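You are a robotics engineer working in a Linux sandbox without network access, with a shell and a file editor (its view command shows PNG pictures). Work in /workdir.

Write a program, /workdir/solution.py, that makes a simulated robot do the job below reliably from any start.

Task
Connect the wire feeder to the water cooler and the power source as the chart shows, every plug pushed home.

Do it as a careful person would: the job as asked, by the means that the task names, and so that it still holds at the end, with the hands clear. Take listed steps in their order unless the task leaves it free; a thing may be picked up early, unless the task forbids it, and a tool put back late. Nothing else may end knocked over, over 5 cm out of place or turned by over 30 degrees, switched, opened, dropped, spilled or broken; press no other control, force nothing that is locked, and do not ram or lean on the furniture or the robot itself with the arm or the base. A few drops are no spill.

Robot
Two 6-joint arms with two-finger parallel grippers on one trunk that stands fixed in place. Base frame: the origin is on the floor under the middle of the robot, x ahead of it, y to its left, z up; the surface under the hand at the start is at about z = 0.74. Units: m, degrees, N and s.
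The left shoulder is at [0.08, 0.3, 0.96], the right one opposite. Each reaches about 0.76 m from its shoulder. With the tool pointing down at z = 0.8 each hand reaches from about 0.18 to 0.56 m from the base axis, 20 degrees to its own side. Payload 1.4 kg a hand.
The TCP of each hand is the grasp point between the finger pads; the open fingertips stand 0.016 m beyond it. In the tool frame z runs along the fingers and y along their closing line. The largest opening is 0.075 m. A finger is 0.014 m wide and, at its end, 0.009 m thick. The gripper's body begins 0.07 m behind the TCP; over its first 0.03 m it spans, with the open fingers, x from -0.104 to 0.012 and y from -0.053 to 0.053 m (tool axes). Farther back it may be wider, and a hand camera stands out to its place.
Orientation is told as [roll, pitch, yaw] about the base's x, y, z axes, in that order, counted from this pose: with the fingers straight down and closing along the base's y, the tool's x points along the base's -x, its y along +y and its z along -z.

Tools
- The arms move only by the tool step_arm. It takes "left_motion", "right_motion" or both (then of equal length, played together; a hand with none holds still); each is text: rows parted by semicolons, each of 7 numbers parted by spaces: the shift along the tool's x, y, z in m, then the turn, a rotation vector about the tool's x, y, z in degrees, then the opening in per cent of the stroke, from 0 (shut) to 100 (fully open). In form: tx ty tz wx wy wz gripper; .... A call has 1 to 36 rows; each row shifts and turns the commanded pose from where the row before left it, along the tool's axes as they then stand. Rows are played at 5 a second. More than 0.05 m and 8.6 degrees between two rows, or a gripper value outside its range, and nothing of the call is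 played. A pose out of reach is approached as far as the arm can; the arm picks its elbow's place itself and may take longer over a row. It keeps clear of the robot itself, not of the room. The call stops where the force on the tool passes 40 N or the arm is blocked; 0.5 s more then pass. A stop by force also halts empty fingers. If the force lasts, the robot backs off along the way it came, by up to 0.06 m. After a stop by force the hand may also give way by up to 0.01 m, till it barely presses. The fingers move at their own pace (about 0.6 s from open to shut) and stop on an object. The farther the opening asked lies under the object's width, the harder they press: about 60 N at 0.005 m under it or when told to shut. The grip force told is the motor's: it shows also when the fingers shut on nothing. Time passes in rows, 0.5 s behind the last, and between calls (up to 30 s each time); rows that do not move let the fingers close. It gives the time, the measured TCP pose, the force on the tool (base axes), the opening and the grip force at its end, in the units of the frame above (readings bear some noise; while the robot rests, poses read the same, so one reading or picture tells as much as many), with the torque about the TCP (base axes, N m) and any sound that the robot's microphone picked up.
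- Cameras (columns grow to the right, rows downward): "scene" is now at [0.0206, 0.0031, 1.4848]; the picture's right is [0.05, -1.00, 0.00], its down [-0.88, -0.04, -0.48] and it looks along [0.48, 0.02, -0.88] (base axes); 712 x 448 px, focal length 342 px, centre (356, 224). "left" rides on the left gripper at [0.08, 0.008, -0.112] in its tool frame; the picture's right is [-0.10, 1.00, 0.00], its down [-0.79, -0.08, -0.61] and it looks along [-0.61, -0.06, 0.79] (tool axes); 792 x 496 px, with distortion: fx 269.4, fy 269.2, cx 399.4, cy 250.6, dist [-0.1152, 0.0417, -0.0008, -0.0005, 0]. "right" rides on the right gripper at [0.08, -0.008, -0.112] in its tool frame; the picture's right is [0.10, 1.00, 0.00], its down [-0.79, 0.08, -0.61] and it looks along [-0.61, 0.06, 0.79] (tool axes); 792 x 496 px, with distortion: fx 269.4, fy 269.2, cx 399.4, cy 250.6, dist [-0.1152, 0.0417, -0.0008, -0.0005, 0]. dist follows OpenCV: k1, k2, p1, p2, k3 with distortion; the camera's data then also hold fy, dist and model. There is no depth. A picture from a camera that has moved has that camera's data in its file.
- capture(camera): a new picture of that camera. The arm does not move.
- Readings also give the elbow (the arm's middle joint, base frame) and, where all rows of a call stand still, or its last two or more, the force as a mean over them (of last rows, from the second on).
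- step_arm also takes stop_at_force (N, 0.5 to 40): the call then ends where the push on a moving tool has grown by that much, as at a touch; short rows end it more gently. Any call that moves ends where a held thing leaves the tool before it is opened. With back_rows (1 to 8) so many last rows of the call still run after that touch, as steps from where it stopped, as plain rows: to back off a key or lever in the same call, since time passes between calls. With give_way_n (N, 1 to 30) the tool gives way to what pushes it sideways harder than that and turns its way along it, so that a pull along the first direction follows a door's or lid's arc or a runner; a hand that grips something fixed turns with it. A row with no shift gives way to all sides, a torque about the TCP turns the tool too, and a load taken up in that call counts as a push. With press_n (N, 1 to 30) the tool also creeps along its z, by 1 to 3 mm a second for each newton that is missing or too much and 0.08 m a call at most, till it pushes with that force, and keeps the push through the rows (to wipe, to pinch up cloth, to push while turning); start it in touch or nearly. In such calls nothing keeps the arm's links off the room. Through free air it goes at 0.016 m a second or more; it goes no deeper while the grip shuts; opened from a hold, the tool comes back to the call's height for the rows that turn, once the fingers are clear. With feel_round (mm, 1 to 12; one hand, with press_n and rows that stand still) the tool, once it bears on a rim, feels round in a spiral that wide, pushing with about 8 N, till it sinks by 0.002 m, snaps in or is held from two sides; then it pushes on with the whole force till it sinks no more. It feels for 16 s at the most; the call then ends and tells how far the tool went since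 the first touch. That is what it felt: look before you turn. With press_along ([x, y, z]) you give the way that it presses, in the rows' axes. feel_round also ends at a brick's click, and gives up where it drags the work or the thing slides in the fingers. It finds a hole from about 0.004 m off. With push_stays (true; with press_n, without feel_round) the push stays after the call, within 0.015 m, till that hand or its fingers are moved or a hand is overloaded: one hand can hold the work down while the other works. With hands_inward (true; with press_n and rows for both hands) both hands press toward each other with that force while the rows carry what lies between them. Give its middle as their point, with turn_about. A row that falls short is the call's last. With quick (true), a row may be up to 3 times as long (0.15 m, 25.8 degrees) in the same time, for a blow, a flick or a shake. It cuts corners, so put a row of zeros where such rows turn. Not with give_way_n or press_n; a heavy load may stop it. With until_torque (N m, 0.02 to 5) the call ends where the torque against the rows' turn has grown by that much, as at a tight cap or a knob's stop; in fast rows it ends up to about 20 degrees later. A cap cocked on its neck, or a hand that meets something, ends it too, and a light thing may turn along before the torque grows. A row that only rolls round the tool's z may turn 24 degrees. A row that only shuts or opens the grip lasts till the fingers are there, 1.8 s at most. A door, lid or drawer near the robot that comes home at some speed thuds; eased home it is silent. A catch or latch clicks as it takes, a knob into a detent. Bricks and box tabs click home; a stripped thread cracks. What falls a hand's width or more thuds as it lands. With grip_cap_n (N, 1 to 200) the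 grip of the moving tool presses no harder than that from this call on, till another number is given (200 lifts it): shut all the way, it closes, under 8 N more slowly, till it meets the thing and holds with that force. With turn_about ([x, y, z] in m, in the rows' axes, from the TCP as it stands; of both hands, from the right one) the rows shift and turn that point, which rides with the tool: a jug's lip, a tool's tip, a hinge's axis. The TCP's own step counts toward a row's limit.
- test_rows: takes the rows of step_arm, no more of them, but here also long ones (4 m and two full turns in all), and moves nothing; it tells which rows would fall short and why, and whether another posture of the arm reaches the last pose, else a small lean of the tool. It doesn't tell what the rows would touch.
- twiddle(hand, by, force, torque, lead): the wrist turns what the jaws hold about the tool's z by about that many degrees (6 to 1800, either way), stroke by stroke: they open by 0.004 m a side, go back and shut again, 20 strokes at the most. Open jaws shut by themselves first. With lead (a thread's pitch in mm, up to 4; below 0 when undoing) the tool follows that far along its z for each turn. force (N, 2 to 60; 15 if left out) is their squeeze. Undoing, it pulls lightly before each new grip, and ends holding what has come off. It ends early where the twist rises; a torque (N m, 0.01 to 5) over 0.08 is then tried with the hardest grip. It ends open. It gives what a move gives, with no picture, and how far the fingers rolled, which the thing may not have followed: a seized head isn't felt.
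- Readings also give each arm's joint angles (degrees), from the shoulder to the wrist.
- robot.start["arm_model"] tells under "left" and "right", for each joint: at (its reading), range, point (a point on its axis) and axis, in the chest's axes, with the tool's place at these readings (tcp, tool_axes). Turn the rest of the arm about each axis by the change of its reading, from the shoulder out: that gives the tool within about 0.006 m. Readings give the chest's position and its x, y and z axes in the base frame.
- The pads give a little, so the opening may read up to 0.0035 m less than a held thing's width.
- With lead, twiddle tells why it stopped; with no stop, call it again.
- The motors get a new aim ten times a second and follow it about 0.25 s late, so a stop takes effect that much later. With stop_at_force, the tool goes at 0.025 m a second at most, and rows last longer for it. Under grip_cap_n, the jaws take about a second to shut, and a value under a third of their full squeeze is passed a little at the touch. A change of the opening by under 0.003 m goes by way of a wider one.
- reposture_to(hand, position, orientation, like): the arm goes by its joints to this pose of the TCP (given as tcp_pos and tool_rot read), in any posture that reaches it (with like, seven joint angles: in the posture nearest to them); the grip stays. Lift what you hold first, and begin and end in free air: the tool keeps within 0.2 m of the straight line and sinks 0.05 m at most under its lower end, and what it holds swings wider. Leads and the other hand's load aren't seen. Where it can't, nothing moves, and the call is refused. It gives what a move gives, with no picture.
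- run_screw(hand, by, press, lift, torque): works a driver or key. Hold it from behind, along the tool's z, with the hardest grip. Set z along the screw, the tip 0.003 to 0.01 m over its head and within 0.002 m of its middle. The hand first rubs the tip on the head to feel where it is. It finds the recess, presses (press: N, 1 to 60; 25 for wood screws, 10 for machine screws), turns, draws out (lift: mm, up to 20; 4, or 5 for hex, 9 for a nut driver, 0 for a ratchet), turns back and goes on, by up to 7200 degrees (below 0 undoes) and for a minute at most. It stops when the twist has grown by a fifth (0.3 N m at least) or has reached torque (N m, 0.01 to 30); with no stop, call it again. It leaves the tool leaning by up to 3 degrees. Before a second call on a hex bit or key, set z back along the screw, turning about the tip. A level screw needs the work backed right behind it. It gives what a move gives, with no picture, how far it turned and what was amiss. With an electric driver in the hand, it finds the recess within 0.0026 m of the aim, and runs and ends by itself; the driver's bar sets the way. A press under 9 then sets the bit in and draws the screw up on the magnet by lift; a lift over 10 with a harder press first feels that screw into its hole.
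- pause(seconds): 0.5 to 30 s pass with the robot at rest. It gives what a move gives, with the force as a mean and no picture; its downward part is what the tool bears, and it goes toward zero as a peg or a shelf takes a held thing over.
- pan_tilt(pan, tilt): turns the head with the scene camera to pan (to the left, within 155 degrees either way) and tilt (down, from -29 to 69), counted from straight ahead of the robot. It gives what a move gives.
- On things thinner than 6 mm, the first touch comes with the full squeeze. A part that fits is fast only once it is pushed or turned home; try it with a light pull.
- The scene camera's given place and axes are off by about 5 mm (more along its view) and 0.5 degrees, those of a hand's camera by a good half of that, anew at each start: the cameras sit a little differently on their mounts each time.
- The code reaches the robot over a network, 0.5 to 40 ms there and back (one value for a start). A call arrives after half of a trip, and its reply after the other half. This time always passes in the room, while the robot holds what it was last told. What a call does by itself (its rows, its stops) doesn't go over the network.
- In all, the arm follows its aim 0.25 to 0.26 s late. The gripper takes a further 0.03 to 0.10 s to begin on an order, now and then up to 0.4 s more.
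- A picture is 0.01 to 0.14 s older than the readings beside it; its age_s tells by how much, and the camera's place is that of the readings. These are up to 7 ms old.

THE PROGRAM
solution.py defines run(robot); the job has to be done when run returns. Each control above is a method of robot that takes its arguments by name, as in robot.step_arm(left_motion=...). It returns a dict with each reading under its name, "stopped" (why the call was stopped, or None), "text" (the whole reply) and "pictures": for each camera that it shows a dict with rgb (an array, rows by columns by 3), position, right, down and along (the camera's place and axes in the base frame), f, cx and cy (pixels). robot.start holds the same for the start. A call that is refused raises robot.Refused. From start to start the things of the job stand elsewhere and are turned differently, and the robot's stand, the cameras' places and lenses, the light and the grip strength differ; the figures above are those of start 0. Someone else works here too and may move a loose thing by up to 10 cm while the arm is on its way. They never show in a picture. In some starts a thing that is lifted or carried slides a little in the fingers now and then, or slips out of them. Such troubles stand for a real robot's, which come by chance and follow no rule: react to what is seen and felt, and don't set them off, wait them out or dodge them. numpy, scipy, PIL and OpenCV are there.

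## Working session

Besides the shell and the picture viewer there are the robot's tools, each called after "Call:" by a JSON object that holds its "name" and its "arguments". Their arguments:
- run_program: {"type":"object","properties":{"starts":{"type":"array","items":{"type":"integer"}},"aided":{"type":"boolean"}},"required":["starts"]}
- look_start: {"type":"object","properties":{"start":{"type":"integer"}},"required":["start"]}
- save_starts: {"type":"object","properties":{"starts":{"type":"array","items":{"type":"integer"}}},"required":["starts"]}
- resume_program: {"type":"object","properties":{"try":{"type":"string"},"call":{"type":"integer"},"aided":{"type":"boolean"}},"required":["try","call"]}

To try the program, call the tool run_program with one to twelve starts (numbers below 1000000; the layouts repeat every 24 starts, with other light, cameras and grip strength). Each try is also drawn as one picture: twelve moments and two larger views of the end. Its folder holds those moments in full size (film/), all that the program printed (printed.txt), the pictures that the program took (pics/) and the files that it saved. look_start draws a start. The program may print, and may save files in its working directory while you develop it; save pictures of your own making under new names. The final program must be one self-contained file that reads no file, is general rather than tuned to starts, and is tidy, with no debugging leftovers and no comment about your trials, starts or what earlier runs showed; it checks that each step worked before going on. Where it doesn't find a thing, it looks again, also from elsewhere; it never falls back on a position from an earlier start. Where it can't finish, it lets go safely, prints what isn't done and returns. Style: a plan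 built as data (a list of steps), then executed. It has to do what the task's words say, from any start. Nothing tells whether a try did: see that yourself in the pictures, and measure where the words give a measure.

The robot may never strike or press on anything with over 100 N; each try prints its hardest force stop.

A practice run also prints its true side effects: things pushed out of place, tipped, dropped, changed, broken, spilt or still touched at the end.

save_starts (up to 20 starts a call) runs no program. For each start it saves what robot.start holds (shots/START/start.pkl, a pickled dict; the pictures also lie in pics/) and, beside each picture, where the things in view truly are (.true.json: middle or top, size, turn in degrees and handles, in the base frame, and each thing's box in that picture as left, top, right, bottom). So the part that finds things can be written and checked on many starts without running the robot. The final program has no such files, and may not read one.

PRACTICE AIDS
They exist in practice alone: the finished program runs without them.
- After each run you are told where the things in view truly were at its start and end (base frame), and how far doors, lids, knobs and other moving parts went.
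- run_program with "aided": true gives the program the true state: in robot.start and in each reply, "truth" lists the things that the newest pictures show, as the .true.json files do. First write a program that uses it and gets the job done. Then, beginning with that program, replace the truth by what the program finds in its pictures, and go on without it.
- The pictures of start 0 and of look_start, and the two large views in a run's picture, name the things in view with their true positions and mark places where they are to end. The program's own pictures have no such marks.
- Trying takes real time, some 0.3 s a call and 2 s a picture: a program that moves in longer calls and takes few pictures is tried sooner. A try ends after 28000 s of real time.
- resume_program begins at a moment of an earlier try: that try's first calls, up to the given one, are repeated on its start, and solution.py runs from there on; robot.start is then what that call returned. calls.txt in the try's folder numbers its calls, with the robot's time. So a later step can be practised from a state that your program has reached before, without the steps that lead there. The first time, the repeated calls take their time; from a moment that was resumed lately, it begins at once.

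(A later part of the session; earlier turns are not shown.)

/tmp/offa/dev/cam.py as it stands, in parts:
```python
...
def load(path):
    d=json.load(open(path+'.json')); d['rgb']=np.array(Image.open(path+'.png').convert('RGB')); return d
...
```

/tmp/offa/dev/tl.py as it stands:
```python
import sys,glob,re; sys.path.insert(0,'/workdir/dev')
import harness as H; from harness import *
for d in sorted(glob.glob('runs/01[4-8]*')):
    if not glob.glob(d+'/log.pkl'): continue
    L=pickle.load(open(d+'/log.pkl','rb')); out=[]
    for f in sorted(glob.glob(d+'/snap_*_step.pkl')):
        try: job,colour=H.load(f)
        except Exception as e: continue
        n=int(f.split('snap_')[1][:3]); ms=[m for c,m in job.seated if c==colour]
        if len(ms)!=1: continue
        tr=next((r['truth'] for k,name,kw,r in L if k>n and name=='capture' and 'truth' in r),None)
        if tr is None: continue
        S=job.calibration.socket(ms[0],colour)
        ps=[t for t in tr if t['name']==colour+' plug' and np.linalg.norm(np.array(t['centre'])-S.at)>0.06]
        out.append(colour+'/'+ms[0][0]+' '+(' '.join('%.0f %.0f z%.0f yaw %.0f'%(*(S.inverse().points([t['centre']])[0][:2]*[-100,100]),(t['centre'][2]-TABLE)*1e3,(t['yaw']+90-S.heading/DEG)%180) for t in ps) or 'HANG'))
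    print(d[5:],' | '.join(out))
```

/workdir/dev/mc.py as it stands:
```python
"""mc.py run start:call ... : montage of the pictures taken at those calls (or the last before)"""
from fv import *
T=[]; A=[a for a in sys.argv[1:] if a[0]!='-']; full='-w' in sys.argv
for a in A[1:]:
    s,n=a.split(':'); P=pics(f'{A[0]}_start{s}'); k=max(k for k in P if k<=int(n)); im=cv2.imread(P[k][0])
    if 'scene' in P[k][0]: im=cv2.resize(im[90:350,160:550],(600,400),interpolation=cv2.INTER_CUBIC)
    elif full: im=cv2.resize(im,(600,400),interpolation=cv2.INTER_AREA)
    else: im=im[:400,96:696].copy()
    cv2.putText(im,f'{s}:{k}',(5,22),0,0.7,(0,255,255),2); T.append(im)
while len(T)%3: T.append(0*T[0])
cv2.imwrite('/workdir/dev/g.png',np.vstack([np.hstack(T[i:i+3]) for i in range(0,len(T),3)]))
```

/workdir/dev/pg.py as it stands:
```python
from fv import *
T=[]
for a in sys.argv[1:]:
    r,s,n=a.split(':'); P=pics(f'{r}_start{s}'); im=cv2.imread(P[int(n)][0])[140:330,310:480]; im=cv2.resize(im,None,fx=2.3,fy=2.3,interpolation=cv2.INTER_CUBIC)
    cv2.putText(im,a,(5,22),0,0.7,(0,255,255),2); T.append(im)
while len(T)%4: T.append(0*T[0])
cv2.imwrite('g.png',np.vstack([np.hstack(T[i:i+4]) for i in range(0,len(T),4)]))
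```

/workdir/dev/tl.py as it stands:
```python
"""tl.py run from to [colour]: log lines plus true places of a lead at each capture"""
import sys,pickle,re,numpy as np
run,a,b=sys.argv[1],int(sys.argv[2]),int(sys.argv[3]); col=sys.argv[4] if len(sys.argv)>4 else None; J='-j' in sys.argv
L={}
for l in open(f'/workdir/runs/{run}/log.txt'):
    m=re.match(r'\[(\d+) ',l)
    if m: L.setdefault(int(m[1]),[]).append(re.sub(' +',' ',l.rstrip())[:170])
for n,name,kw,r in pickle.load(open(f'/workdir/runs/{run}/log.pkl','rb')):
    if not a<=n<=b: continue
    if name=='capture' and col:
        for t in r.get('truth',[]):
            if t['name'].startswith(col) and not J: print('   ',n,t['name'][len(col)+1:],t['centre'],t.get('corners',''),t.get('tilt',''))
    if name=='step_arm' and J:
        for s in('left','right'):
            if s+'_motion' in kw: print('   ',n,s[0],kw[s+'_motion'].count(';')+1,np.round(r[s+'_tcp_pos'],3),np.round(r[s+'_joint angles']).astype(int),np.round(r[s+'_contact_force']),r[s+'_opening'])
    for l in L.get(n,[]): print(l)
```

View /workdir/dev/g.png

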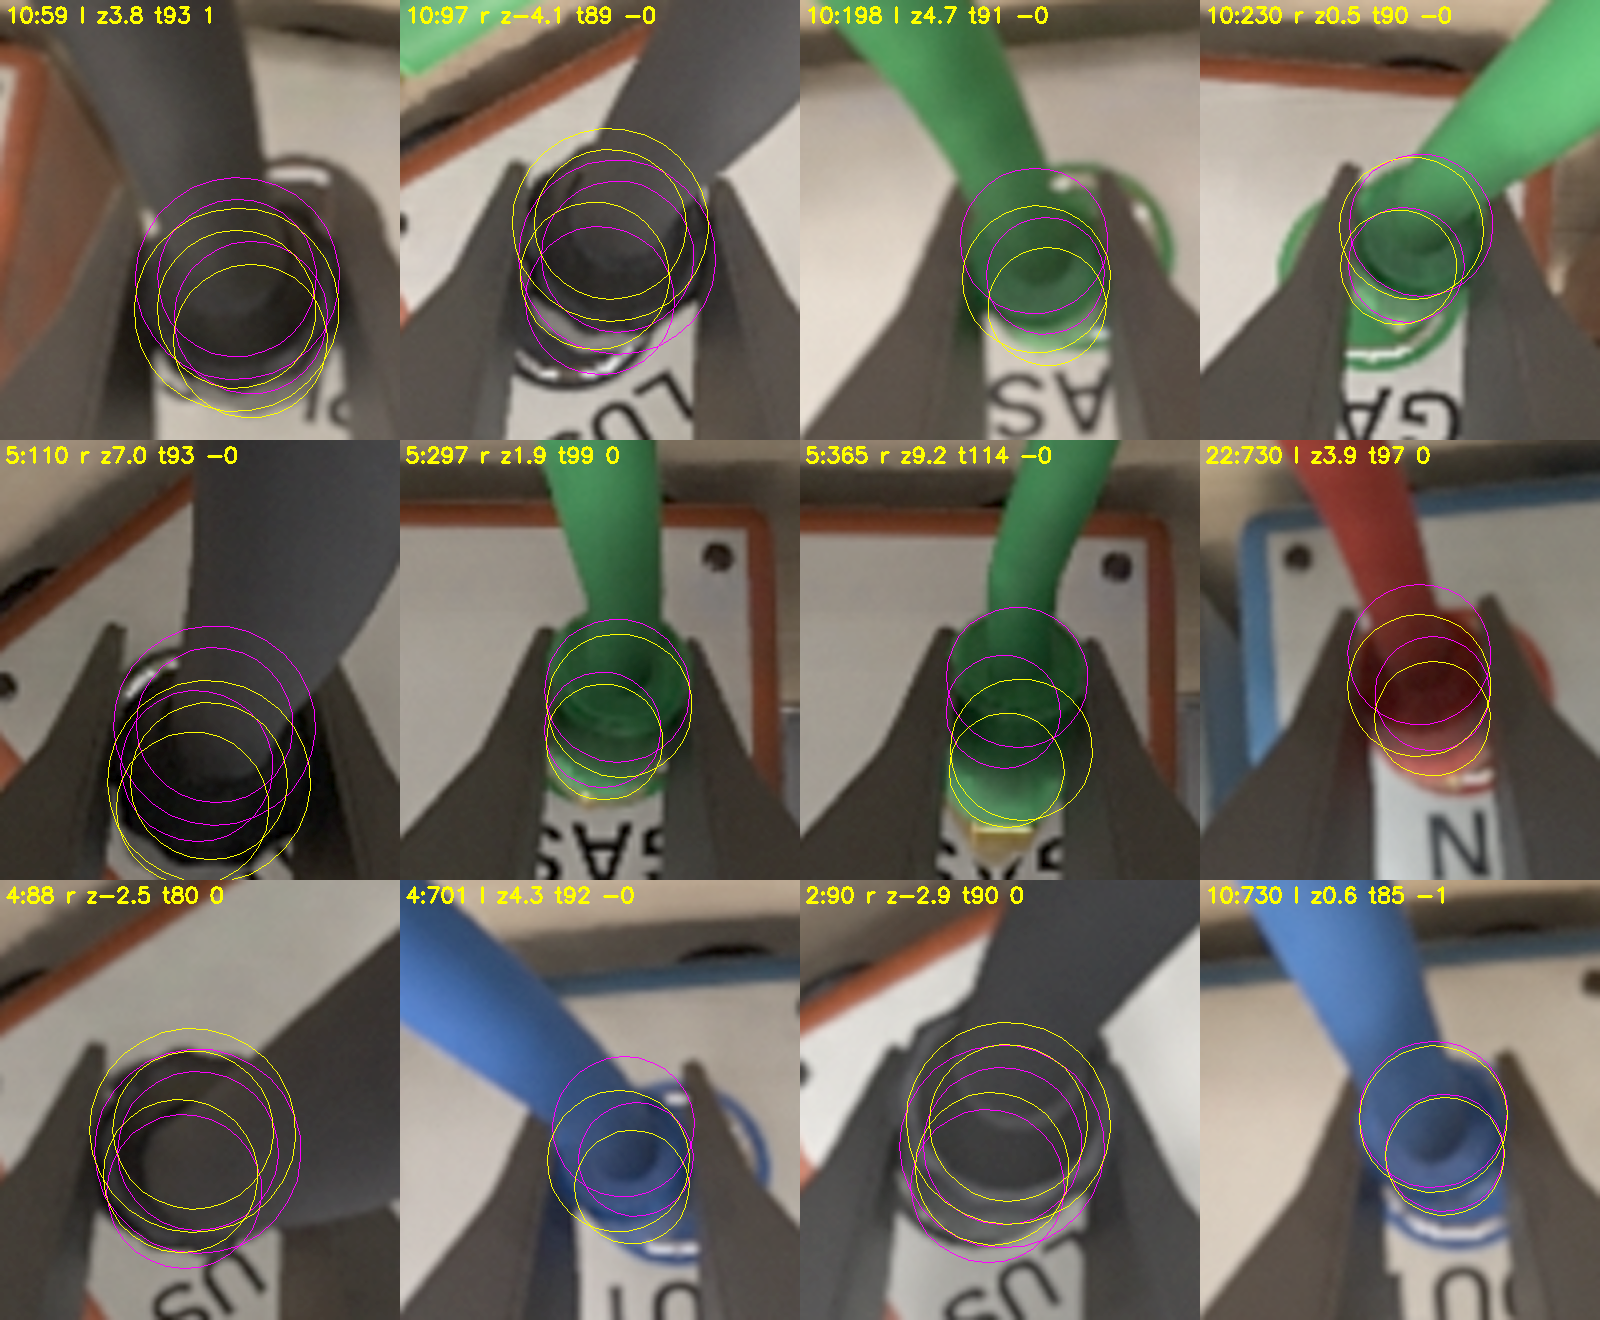

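```bash
cd /workdir/runs; for d in 02[4-9]_start*; do echo -n "$d:$(ls $d/pics 2>/dev/null| wc -l):$(ls $d/log.pkl 2>/dev/null | wc -l) "; done; echo; ls 027_start10/pics | head -40 | tr '\n' ' '; head -20 027_start10/calls.txt | cut -c1-100; df -h /workdir | tail -1
```

```text
024_start0:0:0 024_start1:0:1 024_start19:0:1 024_start2:0:1 024_start20:0:1 024_start3:0:1 024_start4:0:1 024_start5:0:1 024_start7:0:1 024_start9:0:1 026_start10:72:1 026_start11:28:1 026_start27:40:1 026_start29:26:1 026_start3:42:1 026_start34:58:1 026_start35:30:1 026_start5:36:1 027_start0:116:0 027_start10:190:1 027_start11:300:1 027_start2:178:1 027_start20:106:0 027_start3:158:1 027_start4:186:1 027_start5:148:1 028_start1:106:1 028_start2:98:1 028_start20:108:1 028_start3:80:1 028_start5:84:1 029_start1:86:1 029_start2:120:1 029_start20:56:1 029_start3:70:1 029_start5:106:1 
000_left.json 000_left.png 000_right.json 000_right.png 000_scene.json 000_scene.png 004_scene.json 004_scene.png 006_left.json 006_left.png 010_right.json 010_right.png 013_scene.json 013_scene.png 016_left.json 016_left.png 027_scene.json 027_scene.png 030_right.json 030_right.png 044_scene.json 044_scene.png 046_right.json 046_right.png 060_scene.json 060_scene.png 063_left.json 063_left.png 070_left.json 070_left.png 101_right.json 101_right.png 127_scene.json 127_scene.png 129_left.json 129_left.png 139_scene.json 139_scene.png 142_right.json 142_right.png 1 5.8 s step_arm
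2 8.2 s step_arm
3 8.2 s capture
4 11.9 s step_arm
5 11.9 s capture
6 15.7 s step_arm
7 18.7 s step_arm
8 18.8 s capture
9 21.9 s step_arm
10 22.1 s capture
11 27.8 s step_arm
12 27.8 s capture
13 29.7 s step_arm
14 31.8 s step_arm
15 32.9 s step_arm
16 34.0 s step_arm
17 40.5 s step_arm
18 41.7 s step_arm
19 48.3 s step_arm
20 48.4 s capture
/dev/vda        252G  3.3G   78G   5% /
```

```bash
cd /workdir/dev; python3 pg.py 027:3:231 027:10:265 027:10:299 027:2:351 027:2:377 027:11:263 027:4:278 027:5:366
```

```text
(no output)
```

View /workdir/dev/g.png

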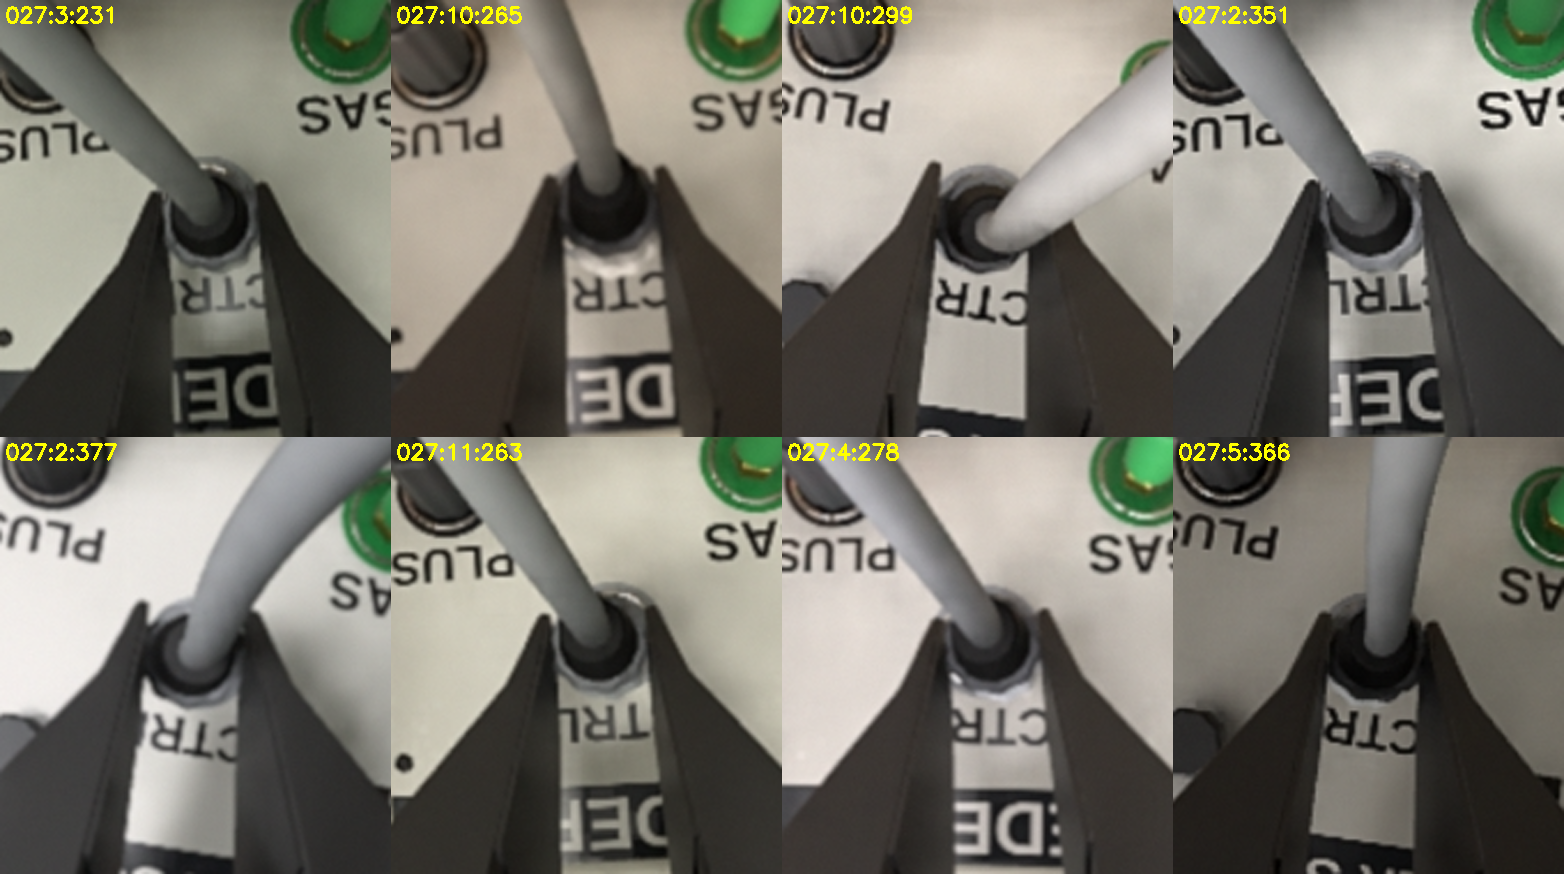

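```bash
cd /workdir; python3 dev/sm.py 030_start2 0 215 -c | cut -c1-1200; python3 dev/sm.py 030_start2 610 772 -c | cut -c1-1400;  python3 dev/sm.py 030_start20 570 606 -c | cut -c1-1400; python3 dev/sm.py 030_start22 530 731 -c | cut -c1-1400
```

```text
##### 030_start2
black 23s: [10] L~f 21/+26@86 s34 flip m2 0.89 hoist >L 8/+23@46 h61 r-75 takeR17.... (m0.38) ^-3.0 letgo >L 17/+33@76 h42 r-45 R 16/-7@-44 h42 r45 >R 16/+20@61 h68 dip-75 r-75 L 14/+21@61 h20 dip60 r-45 takeL39...... (m0.83) ^-5.8 >R 16/-7@-44 h42 r45 L 17/+29@31 h42 r-30 >L 9/-11@0 h6 r-15 R 21/-46@-79 h7 pushLf65 roll-15 ok x1 >R 9/-34@-7 h6 r35 pushRp90 roll35 ok x1
green 197s: [120] R~p 12/-41@-90 s28 m3 0.74 hoist >R 26/-56@-134 h56 dip-20 r105 >R 21/+17@-179 h67 dip-75 r-135 takeL129........ (m0.84) ^-0.6 letgo >R 17/-8@-59 h43 dip-40 r45 L 18/+28@31 h42 r-30 >L 14/+2@31 h64 dip-75 r-45 R 15/-5@-74 h21 dip45 r15 takeR159....... (m0.85) ^-3.0 >L 18/+28@31 h42 r-30 R 18/-6@-44 h42 r45 >L 8/-0@-0 h6 R 21/-34@-99 h7 pushLf187 ok x1 >R 7/-22@-6 h6 pushRp212
##### 030_start2
blue 1098s: [612] L~c 2/+40@94 s28 l-20 m2 0.67 hoist >L 17/+16@76 h66 dip-60 r-135 takeR620.. (m0.76) ^-1.8 letgo >L 18/+30@76 h43 dip-40 r-60 R 18/-6@-44 h42 r45 >R 15/+15@-29 h64 dip-75 r45 L 17/+24@91 h23 dip30 takeL639...... (m0.71) ^-11.8 !!662 the plug does not lie right between the fingers; hoist >R 17/+19@46 h64 dip-75 r-45 takeL666.. (m0.72) ^-0.4 >R 18/-6@-44 h42 r45 L 18/+28@31 h42 r-30 >R 8/+11@0 h6 L 23/+42@71 h7 pushRf683 ok x1 >L 9/+28@2 h6 pushLc708 ok x2
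red 1301s: [735] L~c 13/+24@89 s80 flip m0 0.32 hoist >L 18/+45@91 h53 dip-20 r-60 !!742  row 10 (left hand):  40 N ; hoist >L 27/+25@-134 h51 r75 >L 3/+5@16 h56 r-105 takeR746..... (m0.83) ^-1.2 letgo >L 18/+27@91 h42 r-60 R 18/-5@-44 h42 r45 >R 18/+19@61 h64 dip-75 r-60 L 21/+19@136 h24 dip60 r15 takeL769. !!771 the plug does not hang where it should; hoist >R 15/+31@61 h59 dip-60 r15
##### 030_start20 !!570  row 2 (right hand):  80 N ; down >R 26/-0@-30 h45 dip-20 r45 !!572  row 2 (right hand):  81 N ;
red 1221s: [575] L~c 16/+45@90 s28 l20 m2 0.66 hoist >L 9/+15@30 h56 dip-20 r-105 >L 23/-1@150 h67 dip-75 r150 takeR583... (m0.78) ^0.2 letgo >L 17/+25@60 h42 r-45 R 17/-11@-45 h42 r45 >R 17/+16@-0 h64 dip-75 L 18/+20@75 h19 dip60 takeL604. !!606 the plug does not hang where it should;
##### 030_start22
blue 1044s: [533] L~c 15/+36@107 s28 m3 0.41 hoist >L 17/+15@50 h59 dip-40 r-75 >L 22/-12@65 h67 dip-75 r-120 takeR541.. (m0.59) ^-1.6 letgo >L 23/+14@80 h42 dip-20 r-60 R 22/-22@-10 h42 r45 >R 21/+1@5 h64 dip-75 r45 L 23/+7@80 h21 dip45 takeL560..... (m0.58) ^-1.6 >R 22/-22@-10 h42 r45 L 23/+12@35 h42 r-45 >R 8/+11@-0 h6 r10 L 27/+43@102 h7 pushRf584 roll10 ok x2 >L 14/+28@4 h6 pushLc615 ok x2
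red 1214s: [643] L~c 25/+35@95 s80 m0 0.73 hoist >L 26/+42@95 h56 dip-60 r-60 >L 21/-13@35 h61 dip-75 r-75 takeR651.. (m0.52) ^0.6 letgo >L 23/+11@65 h42 dip-40 r-60 R 22/-21@-10 h42 r45 >R 21/+1@-10 h64 dip-75 r45 L 22/+6@65 h26 dip30 r-15 takeL670..... (m0.43) ^-1.6 >R 22/-22@-10 h42 r45 L 23/+12@35 h42 r-45 >R 8/+6@0 h12 L 26/+37@102 h7 pushRf693 ok x5 >L 14/+20@4 h6 pushLc730
```

```bash
cd /workdir/dev; python3 tl.py 030_start20 596 606 -j | cut -c1-150; python3 hk.py 030 20:599 20:600 20:601 2:764 2:765 2:766 2>&1 | cut -c1-400
```

```text
    596 r 3 [ 0.279 -0.095  0.943] [ 14  -6   0 138  34  47 102] [-0.  1.  0.] 0.075
    597 r 2 [ 0.279 -0.095  0.943] [ 14  -6   0 138  34  47 102] [ 1. -0. -1.] 0.075
    598 r 2 [ 0.28  -0.096  0.944] [ 14  -6   0 137  35  47 101] [-1.  0. -2.] 0.075
    599 r 2 [ 0.28  -0.096  0.944] [ 14  -6   0 137  35  47 101] [ 1. -0.  0.] 0.016
[599 1275s] shut 0.016
[600 1275s] rise 0.2
[600 1275s] taken 0.016 [ 0.4 0. -0.4]
[600 1275s] letgo L
[600 1275s] carry L 17/+25@60 h42 r-45 R 17/-11@-45 h42 r45
    601 l 20 [0.309 0.186 1.165] [ 24 -31   0 100  63 104  90] [-0.  0. -0.] 0.0162
    601 r 20 [ 0.31  -0.181  1.162] [ 44 -30   0 104  60 135  87] [0. 1. 2.] 0.016
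[601 1281s] carry R 17/+16@-0 h64 dip-75 L 18/+20@75 h19 dip60
    602 l 12 [0.311 0.14  0.948] [  3  10   0 119  60  48  80] [-3. -0.  3.] 0.0162
    602 r 12 [0.318 0.088 1.394] [ 75  14   0  74 -55 140 -45] [ 2.  2. -4.] 0.016
    603 l 2 [0.312 0.143 0.942] [  3  10   0 119  59  49  80] [-1.  0. -1.] 0.0749
    604 l 3 [0.327 0.204 0.976] [ -8  13   0 108  76  52  65] [-3. -1. -1.] 0.0749
[604 1289s] take L
    605 l 5 [0.315 0.21  0.97 ] [-16  20   0 118  77  33  54] [-1. -3.  1.] 0.0749
[606 1291s] fit 1 m0.00 moved [ 4.5 59.1 84.7] [-0. 0.] tilt 0.2 b0.0 T(-42 78.2 -101.0) tilt 15
[606 1291s] !! Setback: the plug does not hang where it should
20:599 red
Traceback (most recent call last):
  File "/workdir/dev/hk.py", line 40, in <module>
    o=[job.holds[s].outlet(R[s][i]@job.holds[s].in_hand) for s in SIDES]; p,x=rod(*o,job.cable,x)
       ~~~~~~~~~^^^
KeyError: 'right'
```

```bash
cd /workdir/dev; python3 hk.py 030 20:601 2:766 2:767 22:664 22:665 2:634 2:635 2>&1 | cut -c1-400; python3 tl.py 030_start2 762 771 -j | cut -c1-150; python3 mc.py -w 030 20:600 20:606 20:610 2:765 2:771 2:776
```

```text
20:601 red
    r 8,-11 -45,-75 -47,-90 -42,-100 -58,-115 -92,-126 -114,-119 -138,-126 -120,-133 -74,-126 -46,-121 | -41,-121 -76,-104 -98,-74 -99,-42 -78,-20 -46,-21 -24,-30 |
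2:766 red
    r -11,-37 -42,-33 -53,-32 -56,-33 -54,-47 -54,-68 138,-109 14,-169 -18,-156 | -46,-151 -81,-136 -99,-107 -92,-84 -84,-65 -73,-53 -61,-50 -41,-59 -10,-63 -2,-49 |
2:767 red
    r -46,-151 -81,-136 -99,-107 -92,-84 -84,-65 -73,-53 -61,-50 -41,-59 -10,-63 -2,-49 |
22:664 red
22:665 red
2:634 blue
Traceback (most recent call last):
  File "/workdir/dev/hk.py", line 40, in <module>
    o=[job.holds[s].outlet(R[s][i]@job.holds[s].in_hand) for s in SIDES]; p,x=rod(*o,job.cable,x)
       ~~~~~~~~~^^^
KeyError: 'right'
[762 1370s] fit 3 m0.83 moved [-3.2 1. 1.5] [-2. 0.6] tilt 6.0 b1.0 TTT T(1 -1.3 -0.7) tilt 5
    763 r 3 [ 0.326 -0.149  0.944] [  3   0   0 128  50  51 110] [ 1. -0. -0.] 0.0752
    764 r 2 [ 0.326 -0.149  0.944] [  3   0   0 127  50  51 110] [-0. -0. -0.] 0.0161
[764 1375s] shut 0.0161
[765 1375s] rise -1.2
[765 1375s] taken 0.0161 [-0.6 0. 0.8]
[765 1375s] letgo L
[765 1375s] carry L 18/+27@91 h42 r-60 R 18/-5@-44 h42 r45
    766 l 16 [0.292 0.138 1.156] [ 65 -22   0 103  57 135 -45] [-4. -6.  2.] 0.007
    766 r 16 [ 0.316 -0.172  1.165] [ 46 -27   0 101  64 138 100] [ 6.  5. -2.] 0.0161
[766 1380s] carry R 18/+19@61 h64 dip-75 r-60 L 21/+19@136 h24 dip60 r15
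    767 l 19 [0.272 0.108 1.004] [ 28 -38   0 144  17  62 -13] [-1. -1.  2.] 0.007
    767 r 19 [0.307 0.09  1.364] [ 76  12   0  85 -61 137 -57] [ 1. -1. -4.] 0.0161
    768 l 2 [0.272 0.108 1.004] [ 28 -38   0 144  17  62 -13] [ 0. -1.  1.] 0.0748
    769 l 3 [0.233 0.142 1.025] [ 20 -48   0 140  35  54 -16] [ 0. -2.  1.] 0.0748
[769 1392s] take L
    770 l 22 [0.301 0.166 0.958] [ -7  18   0 124  66  29  56] [-0. -0.  0.] 0.0748
[771 1397s] fit 1 m0.00 moved [ 7.5 71.7 46.1] [ 0. -0.] tilt 0.1 b0.0 T(-46 8.3 -104.7) tilt 12
[771 1397s] !! Setback: the plug does not hang where it should
```

View /workdir/dev/g.png

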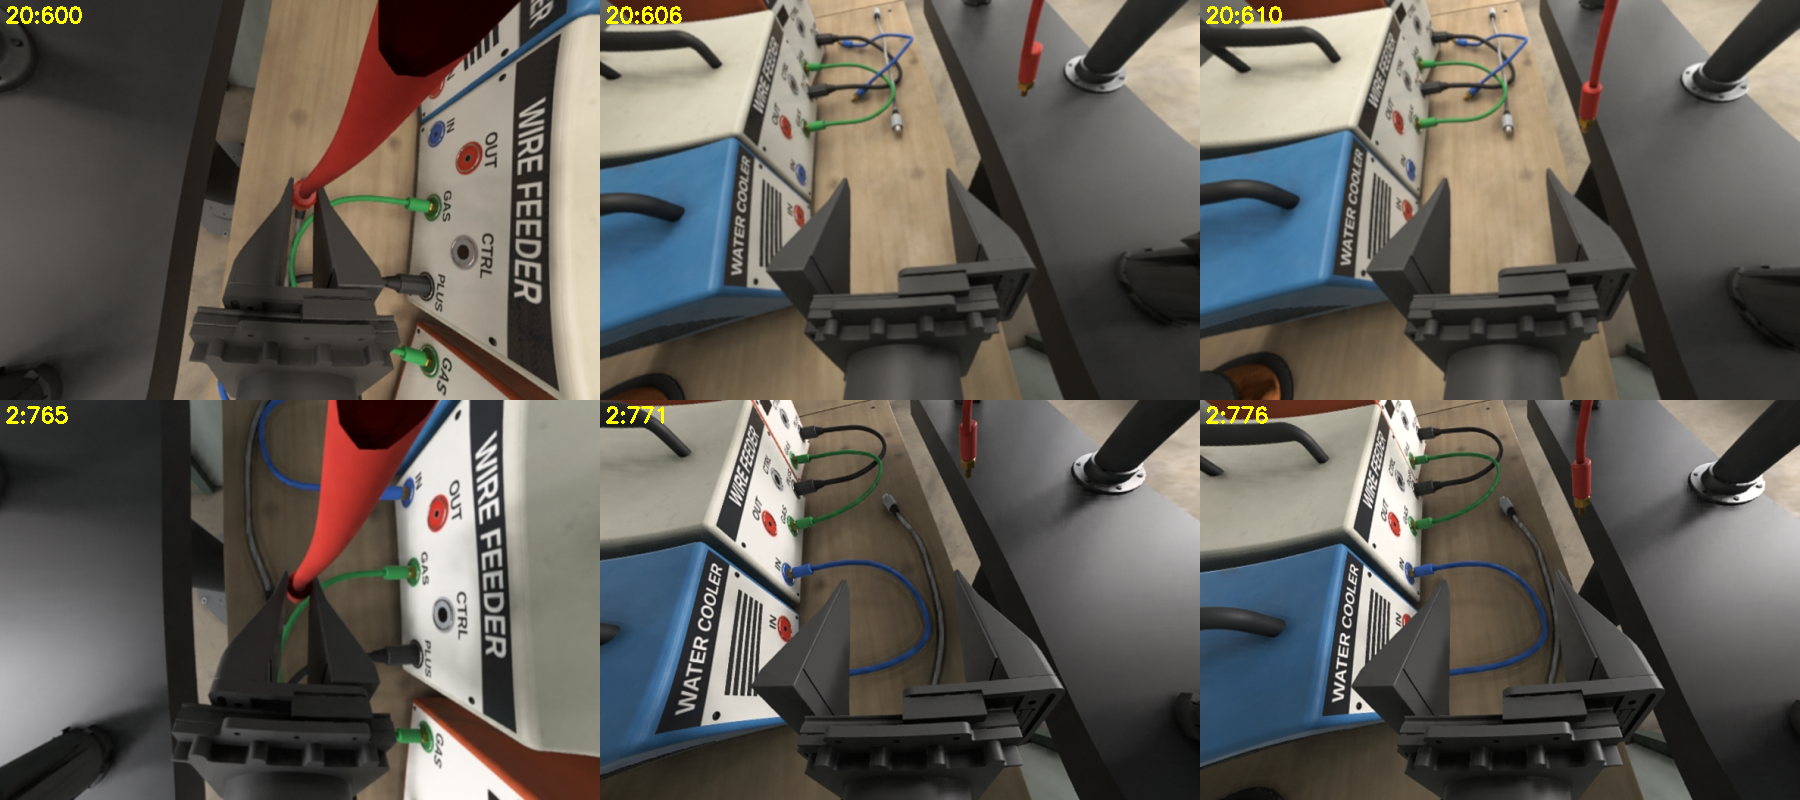

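```bash
cd /workdir/dev; python3 tl.py 030_start2 735 746 -j | cut -c1-150; python3 tl.py 030_start20 476 499 -j | cut -c1-150; python3 mc.py 030 2:735 20:476 20:512 4:172 4:789 22:643
```

```text
[735 1301s] hold L~c 13/+24@89 s80 flip l0 r0 m0 match 0.32 T(0 0.8 0.0) tilt 90
    736 l 16 [0.358 0.128 0.823] [ 35  28   0 106  45  87 -59] [ 1. -0.  1.] 0.0219
[737 1309s] aimed [0. 1.5] -1.7
    738 l 3 [0.358 0.123 0.793] [ 36  32   0 108  39  88 -60] [ 0. -1.  1.] 0.0219
    739 l 8 [0.358 0.115 0.755] [ 37  38   0 109  32  88 -59] [1. 1. 1.] 0.0219
    740 l 2 [0.358 0.115 0.755] [ 37  38   0 109  32  88 -59] [0. 0. 2.] 0.0071
[740 1314s] shut 0.0071 F [0.4 0.1 1.9] tool err [-0.4 -1.4 -0.8] [-0.2 -0.1 0.5]
    741 l 3 [0.354 0.128 0.818] [ 35  28   0 108  43  87 -60] [-0. -2. -4.] 0.0071
[741 1315s] hoist L
[741 1315s] carry L 18/+45@91 h53 dip-20 r-60
    742 l 25 [0.352 0.157 0.972] [ 35  -6   0 115  47  94 -64] [-0.  2. -0.] 0.0071
[742 1321s] | stopped in row 10 (left hand): the force on the tool passed its limit at 40 N (the readings are from after the stop); th
[742 1321s] !! Setback: a move was stopped in row 10 (left hand): the force on the tool passed its limit at 40 N (the readings are from after the stop
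[742 1321s] hoist L
[742 1321s] carry L 27/+25@-134 h51 r75
    743 l 36 [0.217 0.151 1.213] [  1 -40   0 104  59  41  46] [ 0. -1. -2.] 0.0071
    744 l 7 [0.194 0.148 1.253] [  6 -49   0 104  54  51  76] [ 0.  0. -2.] 0.0071
[744 1333s] carry L 3/+5@16 h56 r-105
    745 l 36 [0.4   0.037 1.283] [ 26 -13   0  99  -2  51 -29] [-0.  0. -1.] 0.0071
    746 l 19 [ 0.441 -0.054  1.305] [ 34   6   0  96 -31  49 -79] [-2.  1. -2.] 0.007
[746 1346s] take R
    476 l 13 [0.373 0.295 1.205] [  1 -15   0  79  62  91   0] [-1.  0. -2.] 0.031
[476 948s] hold L~c -1/+46@75 s80 l0 r0 m0 match 0.00 T(-46 4.7 4.5) tilt 90
    477 l 14 [0.507 0.383 0.824] [-16  51   0  68  61  89  63] [-3. -1. -1.] 0.0219
[478 955s] look left False drift [0. 0. 0.] [0. 0. 0.] [ 0.2 1. 0.5 0.3 1.4 -4.2]
[478 955s] aimed [-0.2 1.3] 7.8
    479 l 4 [0.506 0.39  0.794] [-17  52   0  72  55  89  70] [-1.  0.  0.] 0.0219
    480 l 8 [0.506 0.396 0.758] [-18  56   0  73  50  89  70] [-2. -0.  2.] 0.0223
    481 l 2 [0.507 0.396 0.758] [-18  56   0  73  50  89  70] [4. 1. 4.] 0.0159
[481 961s] shut 0.0159 F [3.5 1. 3.7] tool err [-0.1 0.2 -0.1] [ 0.1 0.3 -0.2]
[481 961s] !! Setback: the fingers did not close on it alone
    482 l 2 [0.508 0.396 0.758] [-18  56   0  74  49  88  70] [3. 1. 4.] 0.0308
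    483 l 3 [0.504 0.384 0.82 ] [-16  50   0  71  59  89  71] [ 2.  1. -1.] 0.0312
    484 l 17 [0.377 0.299 1.206] [  0 -14   0  77  62  90   0] [ 1. -0.  2.] 0.0312
    486 r 14 [ 0.329 -0.096  0.887] [ 31   7   0 120  35  65 -58] [-1.  0.  0.] 0.0372
    488 r 14 [ 0.373 -0.299  1.206] [  0 -15   0  78  62  90   0] [-0.  0. -3.] 0.0372
    489 l 13 [ 0.32  -0.027  0.88 ] [ 47  23   0 102  33  70 -35] [-1.  1. -1.] 0.0312
    491 l 14 [0.377 0.302 1.208] [  0 -14   0  77  62  89  -1] [-2.  1. -3.] 0.0312
[491 994s] hold L~c -1/+41@85 s128 l-20 r0 m-3 match 0.00 T(-42 4.0 4.5) tilt 90
    492 l 16 [0.502 0.335 0.822] [-17  54   0  68  64  71  71] [-3. -1.  0.] 0.0219
[493 1000s] look left False drift [-0. -0. -0.] [0. 0. 0.] [ 0.2 1. 0.5 0.2 1.4 -4.2]
[493 1000s] aimed [-0.1 3.4] 1.3
    494 l 3 [0.501 0.338 0.794] [-17  56   0  71  60  70  72] [-2. -1.  0.] 0.0219
    495 l 8 [0.502 0.344 0.76 ] [-18  60   0  72  55  70  72] [-0. -0.  2.] 0.0219
    496 l 2 [0.501 0.343 0.762] [-18  60   0  71  56  70  72] [1. 0. 7.] 0.0072
[496 1006s] shut 0.0072 F [0.6 0.1 6.8] tool err [-2.5 0.5 3.7] [ 0. 0.9 -0.7]
    497 l 3 [0.498 0.332 0.806] [-16  54   0  72  61  72  73] [ -2.  -9. -20.] 0.0069
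[497 1007s] hoist L
[497 1007s] carry L 15/+19@60 h48 dip-20 r-60
    498 l 32 [0.317 0.144 1.246] [  9 -18   0  80  64  63  65] [1. 2. 0.] 0.0069
[498 1017s] carry L 22/+0@105 h57 dip-75
    499 l 31 [ 0.261 -0.042  1.309] [42 -6  0 73 29 42 -4] [ 0.  1. -1.] 0.0069
[499 1024s] take R
```

View /workdir/dev/g.png

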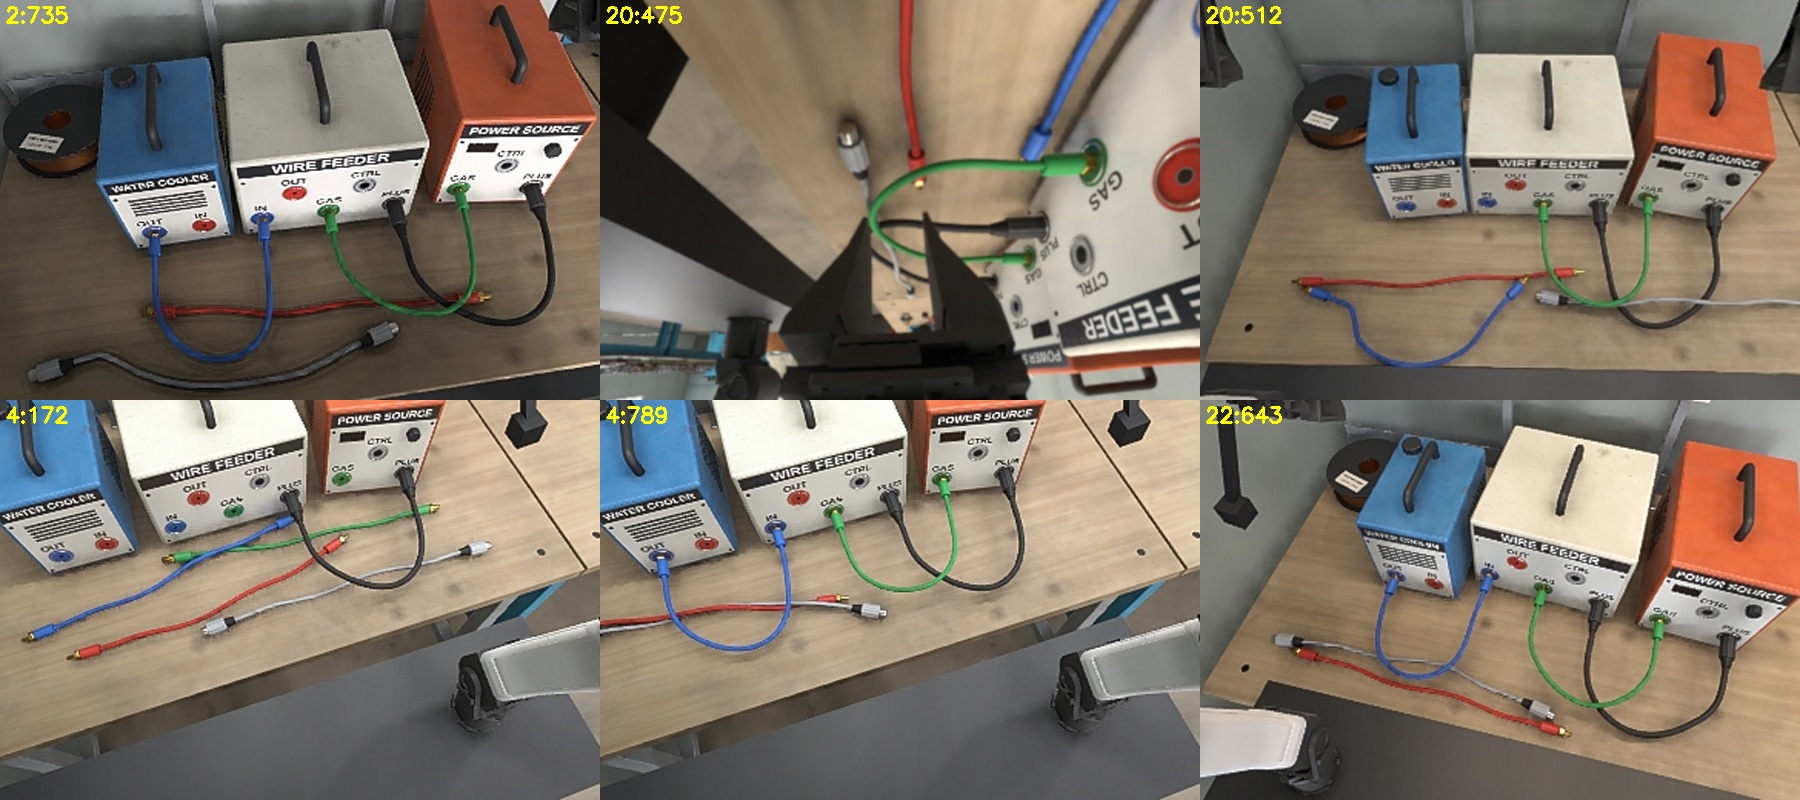

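```bash
cd /workdir/dev; python3 tl.py 030_start10 614 622 -j | cut -c1-190;  python3 tl.py 030_start10 641 651 -j | cut -c1-190; python3 tl.py 030_start20 67 70 -j | cut -c1-190; python3 - <<'E'
import pickle
for run,ns in (('030_start10',(618,620,645)),('030_start20',(70,)),('030_start22',range(34,40)),('030_start4',range(35,40))):
    for n,name,kw,r in pickle.load(open(f'/workdir/runs/{run}/log.pkl','rb')):
        if n in ns:
            x=[l for l in r['text'].split('\n') if l and not l.startswith(('left_','right_','time_s','chest','head','truth','picture','stops so'))]
            if x and name!='capture': print(run,n,x)
E
```

```text
    614 r 2 [ 0.359 -0.074  0.935] [ 15  15   0 115  42  49 102] [ 2. -0.  0.] 0.0749
    615 r 2 [ 0.359 -0.074  0.936] [ 15  15   0 115  42  49 102] [ 2. -1. -1.] 0.0749
    616 r 2 [ 0.358 -0.074  0.936] [ 15  15   0 115  43  49 102] [-1. -0.  0.] 0.016
[616 1154s] shut 0.016
[617 1154s] rise -2.2
[617 1154s] taken 0.016 [0.7 0. 0.2]
[617 1154s] carry L 16/+24@30 h42 dip-60 r-30 R 16/-10@-45 h42 dip-40 r60
    618 l 19 [0.385 0.154 1.166] [ 44 -22   0 150 -68 136   0] [  4. -12.   5.] 0.0159
    618 r 19 [ 0.364 -0.141  1.135] [ 44 -36   0 148 -32 133  28] [-3. 12. -2.] 0.016
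[618 1159s] !! Setback: the right arm fell short
[618 1159s] letgo R
[618 1159s] carry L 16/+24@30 h42 dip-60 r-30 R 16/-10@-45 h42 dip-40 r60
    619 l 4 [0.381 0.159 1.163] [ 44 -24   0 150 -67 136  -2] [ 10. -22.   8.] 0.0159
    619 r 4 [ 0.366 -0.142  1.138] [ 44 -35   0 149 -36 134  26] [-7. 24. -8.] 0.016
[619 1161s] carry L 13/-3@-15 h64 dip-75 R 12/-2@-0 h22 dip60 r75
    620 l 16 [ 0.498 -0.119  1.188] [ 58  38   0  70 -43 138 -56] [-2.  3. -0.] 0.0159
    620 r 16 [ 0.427 -0.145  0.981] [  4   4   0 121  22  54  93] [-2. -0. -1.] 0.016
[620 1168s] !! Setback: the left arm fell short
[620 1168s] letgo R
[620 1168s] carry L 16/+24@30 h42 dip-60 r-30 R 16/-10@-45 h42 dip-40 r60
    621 l 18 [0.38  0.154 1.167] [ 44 -24   0 150 -68 136  -1] [  3. -12.   4.] 0.0159
    621 r 18 [ 0.366 -0.142  1.135] [ 43 -36   0 148 -32 132  30] [-1. 11. -4.] 0.016
[621 1172s] !! Setback: the left arm fell short
[621 1172s] letgo R
[621 1172s] carry L 16/+24@45 h42 dip-40 r-60 R 16/-10@-45 h42 dip-40 r60
    622 l 4 [0.382 0.173 1.151] [ 40 -33   0 148 -41 137  30] [  6. -15.   4.] 0.0159
    622 r 4 [ 0.366 -0.161  1.15 ] [ 44 -35   0 148 -39 138  24] [-4. 14. -5.] 0.016
[622 1174s] carry L 12/-2@-0 h64 dip-75 R 12/-3@-15 h22 dip60 r60
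    641 r 2 [ 0.372 -0.098  0.938] [ 11  13   0 115  43  52 102] [-1.  0. -1.] 0.0158
[641 1210s] shut 0.0158
[642 1210s] rise -0.8
[642 1210s] taken 0.0158 [-0.3 0. -1.4]
[642 1210s] carry L 16/+24@30 h42 dip-60 r-30 R 16/-10@-45 h42 dip-40 r60
    643 l 18 [0.381 0.158 1.164] [ 44 -23   0 151 -70 135  -1] [  4. -13.   4.] 0.0159
    643 r 18 [ 0.365 -0.141  1.135] [ 44 -35   0 148 -34 134  28] [-2. 12. -3.] 0.0158
[643 1216s] !! Setback: the right arm fell short
[643 1216s] letgo R
[643 1216s] carry L 16/+24@30 h42 dip-60 r-30 R 16/-10@-45 h42 dip-40 r60
    644 l 4 [0.381 0.16  1.164] [ 44 -25   0 150 -66 136  -2] [  8. -22.   7.] 0.0158
    644 r 4 [ 0.363 -0.146  1.137] [ 44 -36   0 149 -35 134  27] [-4. 22. -9.] 0.0158
[644 1218s] carry L 15/-5@-90 h64 dip-75 r105 R 14/-2@-15 h21 dip75 r60
    645 l 21 [ 0.498 -0.063  1.199] [ 54  30   0  88 -60 132 -69] [ 2. -2.  1.] 0.0159
    645 r 21 [ 0.424 -0.153  1.017] [ 11  -6   0 116  29  79  76] [ 2. -0. -1.] 0.0158
[645 1225s] | stopped in row 16 (left hand): the arm was blocked (arm near the other arm); the commanded pose is now the measured one
[645 1225s] !! Setback: a move was stopped in row 16 (left hand): the arm was blocked (arm near the other arm); the commanded pose is now the measured one
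[645 1225s] letgo R
[645 1225s] carry L 16/+24@30 h42 dip-60 r-30 R 16/-10@-45 h42 dip-40 r60
    646 l 11 [0.384 0.158 1.164] [ 43 -24   0 150 -66 135   0] [  5. -12.   4.] 0.0159
    646 r 11 [ 0.365 -0.139  1.137] [ 44 -36   0 148 -33 131  29] [-3. 12. -4.] 0.0158
[646 1228s] !! Setback: the right arm fell short
[646 1228s] letgo R
[646 1228s] carry L 16/+24@30 h42 dip-60 r-30 R 16/-10@-45 h42 dip-40 r60
    647 l 3 [0.379 0.16  1.162] [ 44 -25   0 151 -67 136  -2] [  8. -21.   8.] 0.0159
    647 r 3 [ 0.367 -0.143  1.137] [ 44 -35   0 149 -36 133  26] [-11.  21. -12.] 0.0158
[647 1230s] carry L 12/-2@-0 h64 dip-75 R 14/-2@-0 h21 dip75 r75
    648 l 17 [ 0.502 -0.116  1.19 ] [ 58  40   0  68 -45 140 -55] [-1.  2. -2.] 0.0158
    648 r 17 [ 0.412 -0.142  0.977] [  3   8   0 115  36  49  95] [ 1. -0. -1.] 0.0158
[648 1236s] !! Setback: the left arm fell short
[648 1236s] letgo R
[648 1236s] carry L 16/+24@30 h42 dip-60 r-30 R 16/-10@-45 h42 dip-40 r60
    649 l 17 [0.38  0.157 1.165] [ 44 -24   0 151 -68 135   0] [  4. -15.   4.] 0.0159
    649 r 17 [ 0.365 -0.141  1.137] [ 43 -36   0 148 -31 131  30] [-3. 10. -2.] 0.0158
[649 1241s] !! Setback: the right arm fell short
[649 1241s] letgo R
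[649 1241s] carry L 16/+24@30 h42 dip-60 r-30 R 16/-10@-45 h42 dip-40 r60
    650 l 4 [0.383 0.161 1.162] [ 43 -24   0 150 -66 136  -2] [  7. -20.   7.] 0.0159
    650 r 4 [ 0.366 -0.144  1.138] [ 44 -35   0 149 -36 133  26] [-7. 20. -8.] 0.0158
[650 1243s] carry L 12/-2@-0 h64 dip-75 R 12/-2@-0 h22 dip60 r75
    651 l 15 [ 0.503 -0.115  1.192] [ 58  40   0  68 -44 140 -55] [-2.  3.  0.] 0.0158
    651 r 15 [ 0.428 -0.146  0.982] [  3   4   0 121  22  55  93] [-2. -1. -2.] 0.0158
[651 1249s] !! Setback: the left arm fell short
[651 1249s] letgo R
[651 1249s] carry L 16/+24@45 h42 dip-40 r-60 R 16/-10@-45 h42 dip-40 r60
    67 r 2 [ 0.318 -0.002  0.966] [ 28   9   0 120  30  46 115] [-2. -1. -0.] 0.0244
[67 126s] shut 0.0244
[68 126s] rise 0.6
[68 126s] taken 0.0244 [ 0.7 0. -0.8]
[68 126s] carry L 17/+25@45 h42 r-45 R 16/-12@-45 h42 r45
    69 l 14 [0.324 0.177 1.159] [ 40 -31   0 106  54 131  88] [0. 1. 1.] 0.0244
    69 r 14 [ 0.312 -0.19   1.157] [ 41 -31   0 104  60 134  84] [ 1. -1. -0.] 0.0244
[69 130s] carry L 9/-11@0 h6 R 21/-46@-79 h7
    70 l 13 [ 0.399 -0.185  0.821] [ 62  62   0  52  38 128  57] [-1.  5. -0.] 0.0244
    70 r 13 [ 0.289 -0.51   0.807] [-31   7   0 152 -15 120  35] [-2. -0. -1.] 0.0244
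[70 133s] !! Setback: the right arm fell short
[70 133s] letgo L
[70 133s] carry L 17/+25@45 h42 r-45 R 16/-12@-45 h42 r45
030_start10 618 ["left joints allow a turn about the tool's z of: [100.0, -120.0]", "right joints allow a turn about the tool's z of: [90.0, -140.0]"]
030_start10 620 ["left joints allow a turn about the tool's z of: [30.0, -170.0]", "right joints allow a turn about the tool's z of: [20.0, -90.0]"]
030_start10 645 ["left joints allow a turn about the tool's z of: [30.0, -180.0]", "right joints allow a turn about the tool's z of: [10.0, -70.0]", 'stopped in row 16 (left hand): the arm was blocked (arm near the other arm); the commanded pose is now the measured one']
030_start20 70 ["left joints allow a turn about the tool's z of: [50.0, -60.0]", "right joints allow a turn about the tool's z of: [80.0, -160.0]"]
030_start22 34 ["left joints allow a turn about the tool's z of: [240.0, 0.0]"]
030_start22 36 ["left joints allow a turn about the tool's z of: [230.0, -20.0]", "right joints allow a turn about the tool's z of: [190.0, -60.0]"]
030_start22 37 ["left joints allow a turn about the tool's z of: [80.0, -140.0]", "right joints allow a turn about the tool's z of: [90.0, -170.0]"]
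030_start22 38 ["right joints allow a turn about the tool's z of: [90.0, -170.0]"]
030_start22 39 ['right hand out of reach, approached as far as the arm can: row 3 (row 3: joint 4 at its end (1 is at the shoulder); short by 0.012 m and 0.0 degrees)', "right joints allow a turn about the tool's z of: [50.0, -20.0]"]
030_start4 35 ["right joints allow a turn about the tool's z of: [10.0, -230.0]"]
030_start4 37 ["left joints allow a turn about the tool's z of: [20.0, -220.0]", "right joints allow a turn about the tool's z of: [20.0, -230.0]"]
030_start4 38 ["left joints allow a turn about the tool's z of: [100.0, -140.0]", "right joints allow a turn about the tool's z of: [190.0, -30.0]"]
030_start4 39 ["left hand out of reach, approached as far as the arm can: row 1 (row 1: the arm can't take that pose from this posture; short by 0.0 m and 3.0 degrees)", "left joints allow a turn about the tool's z of: [100.0, -140.0]"]
```

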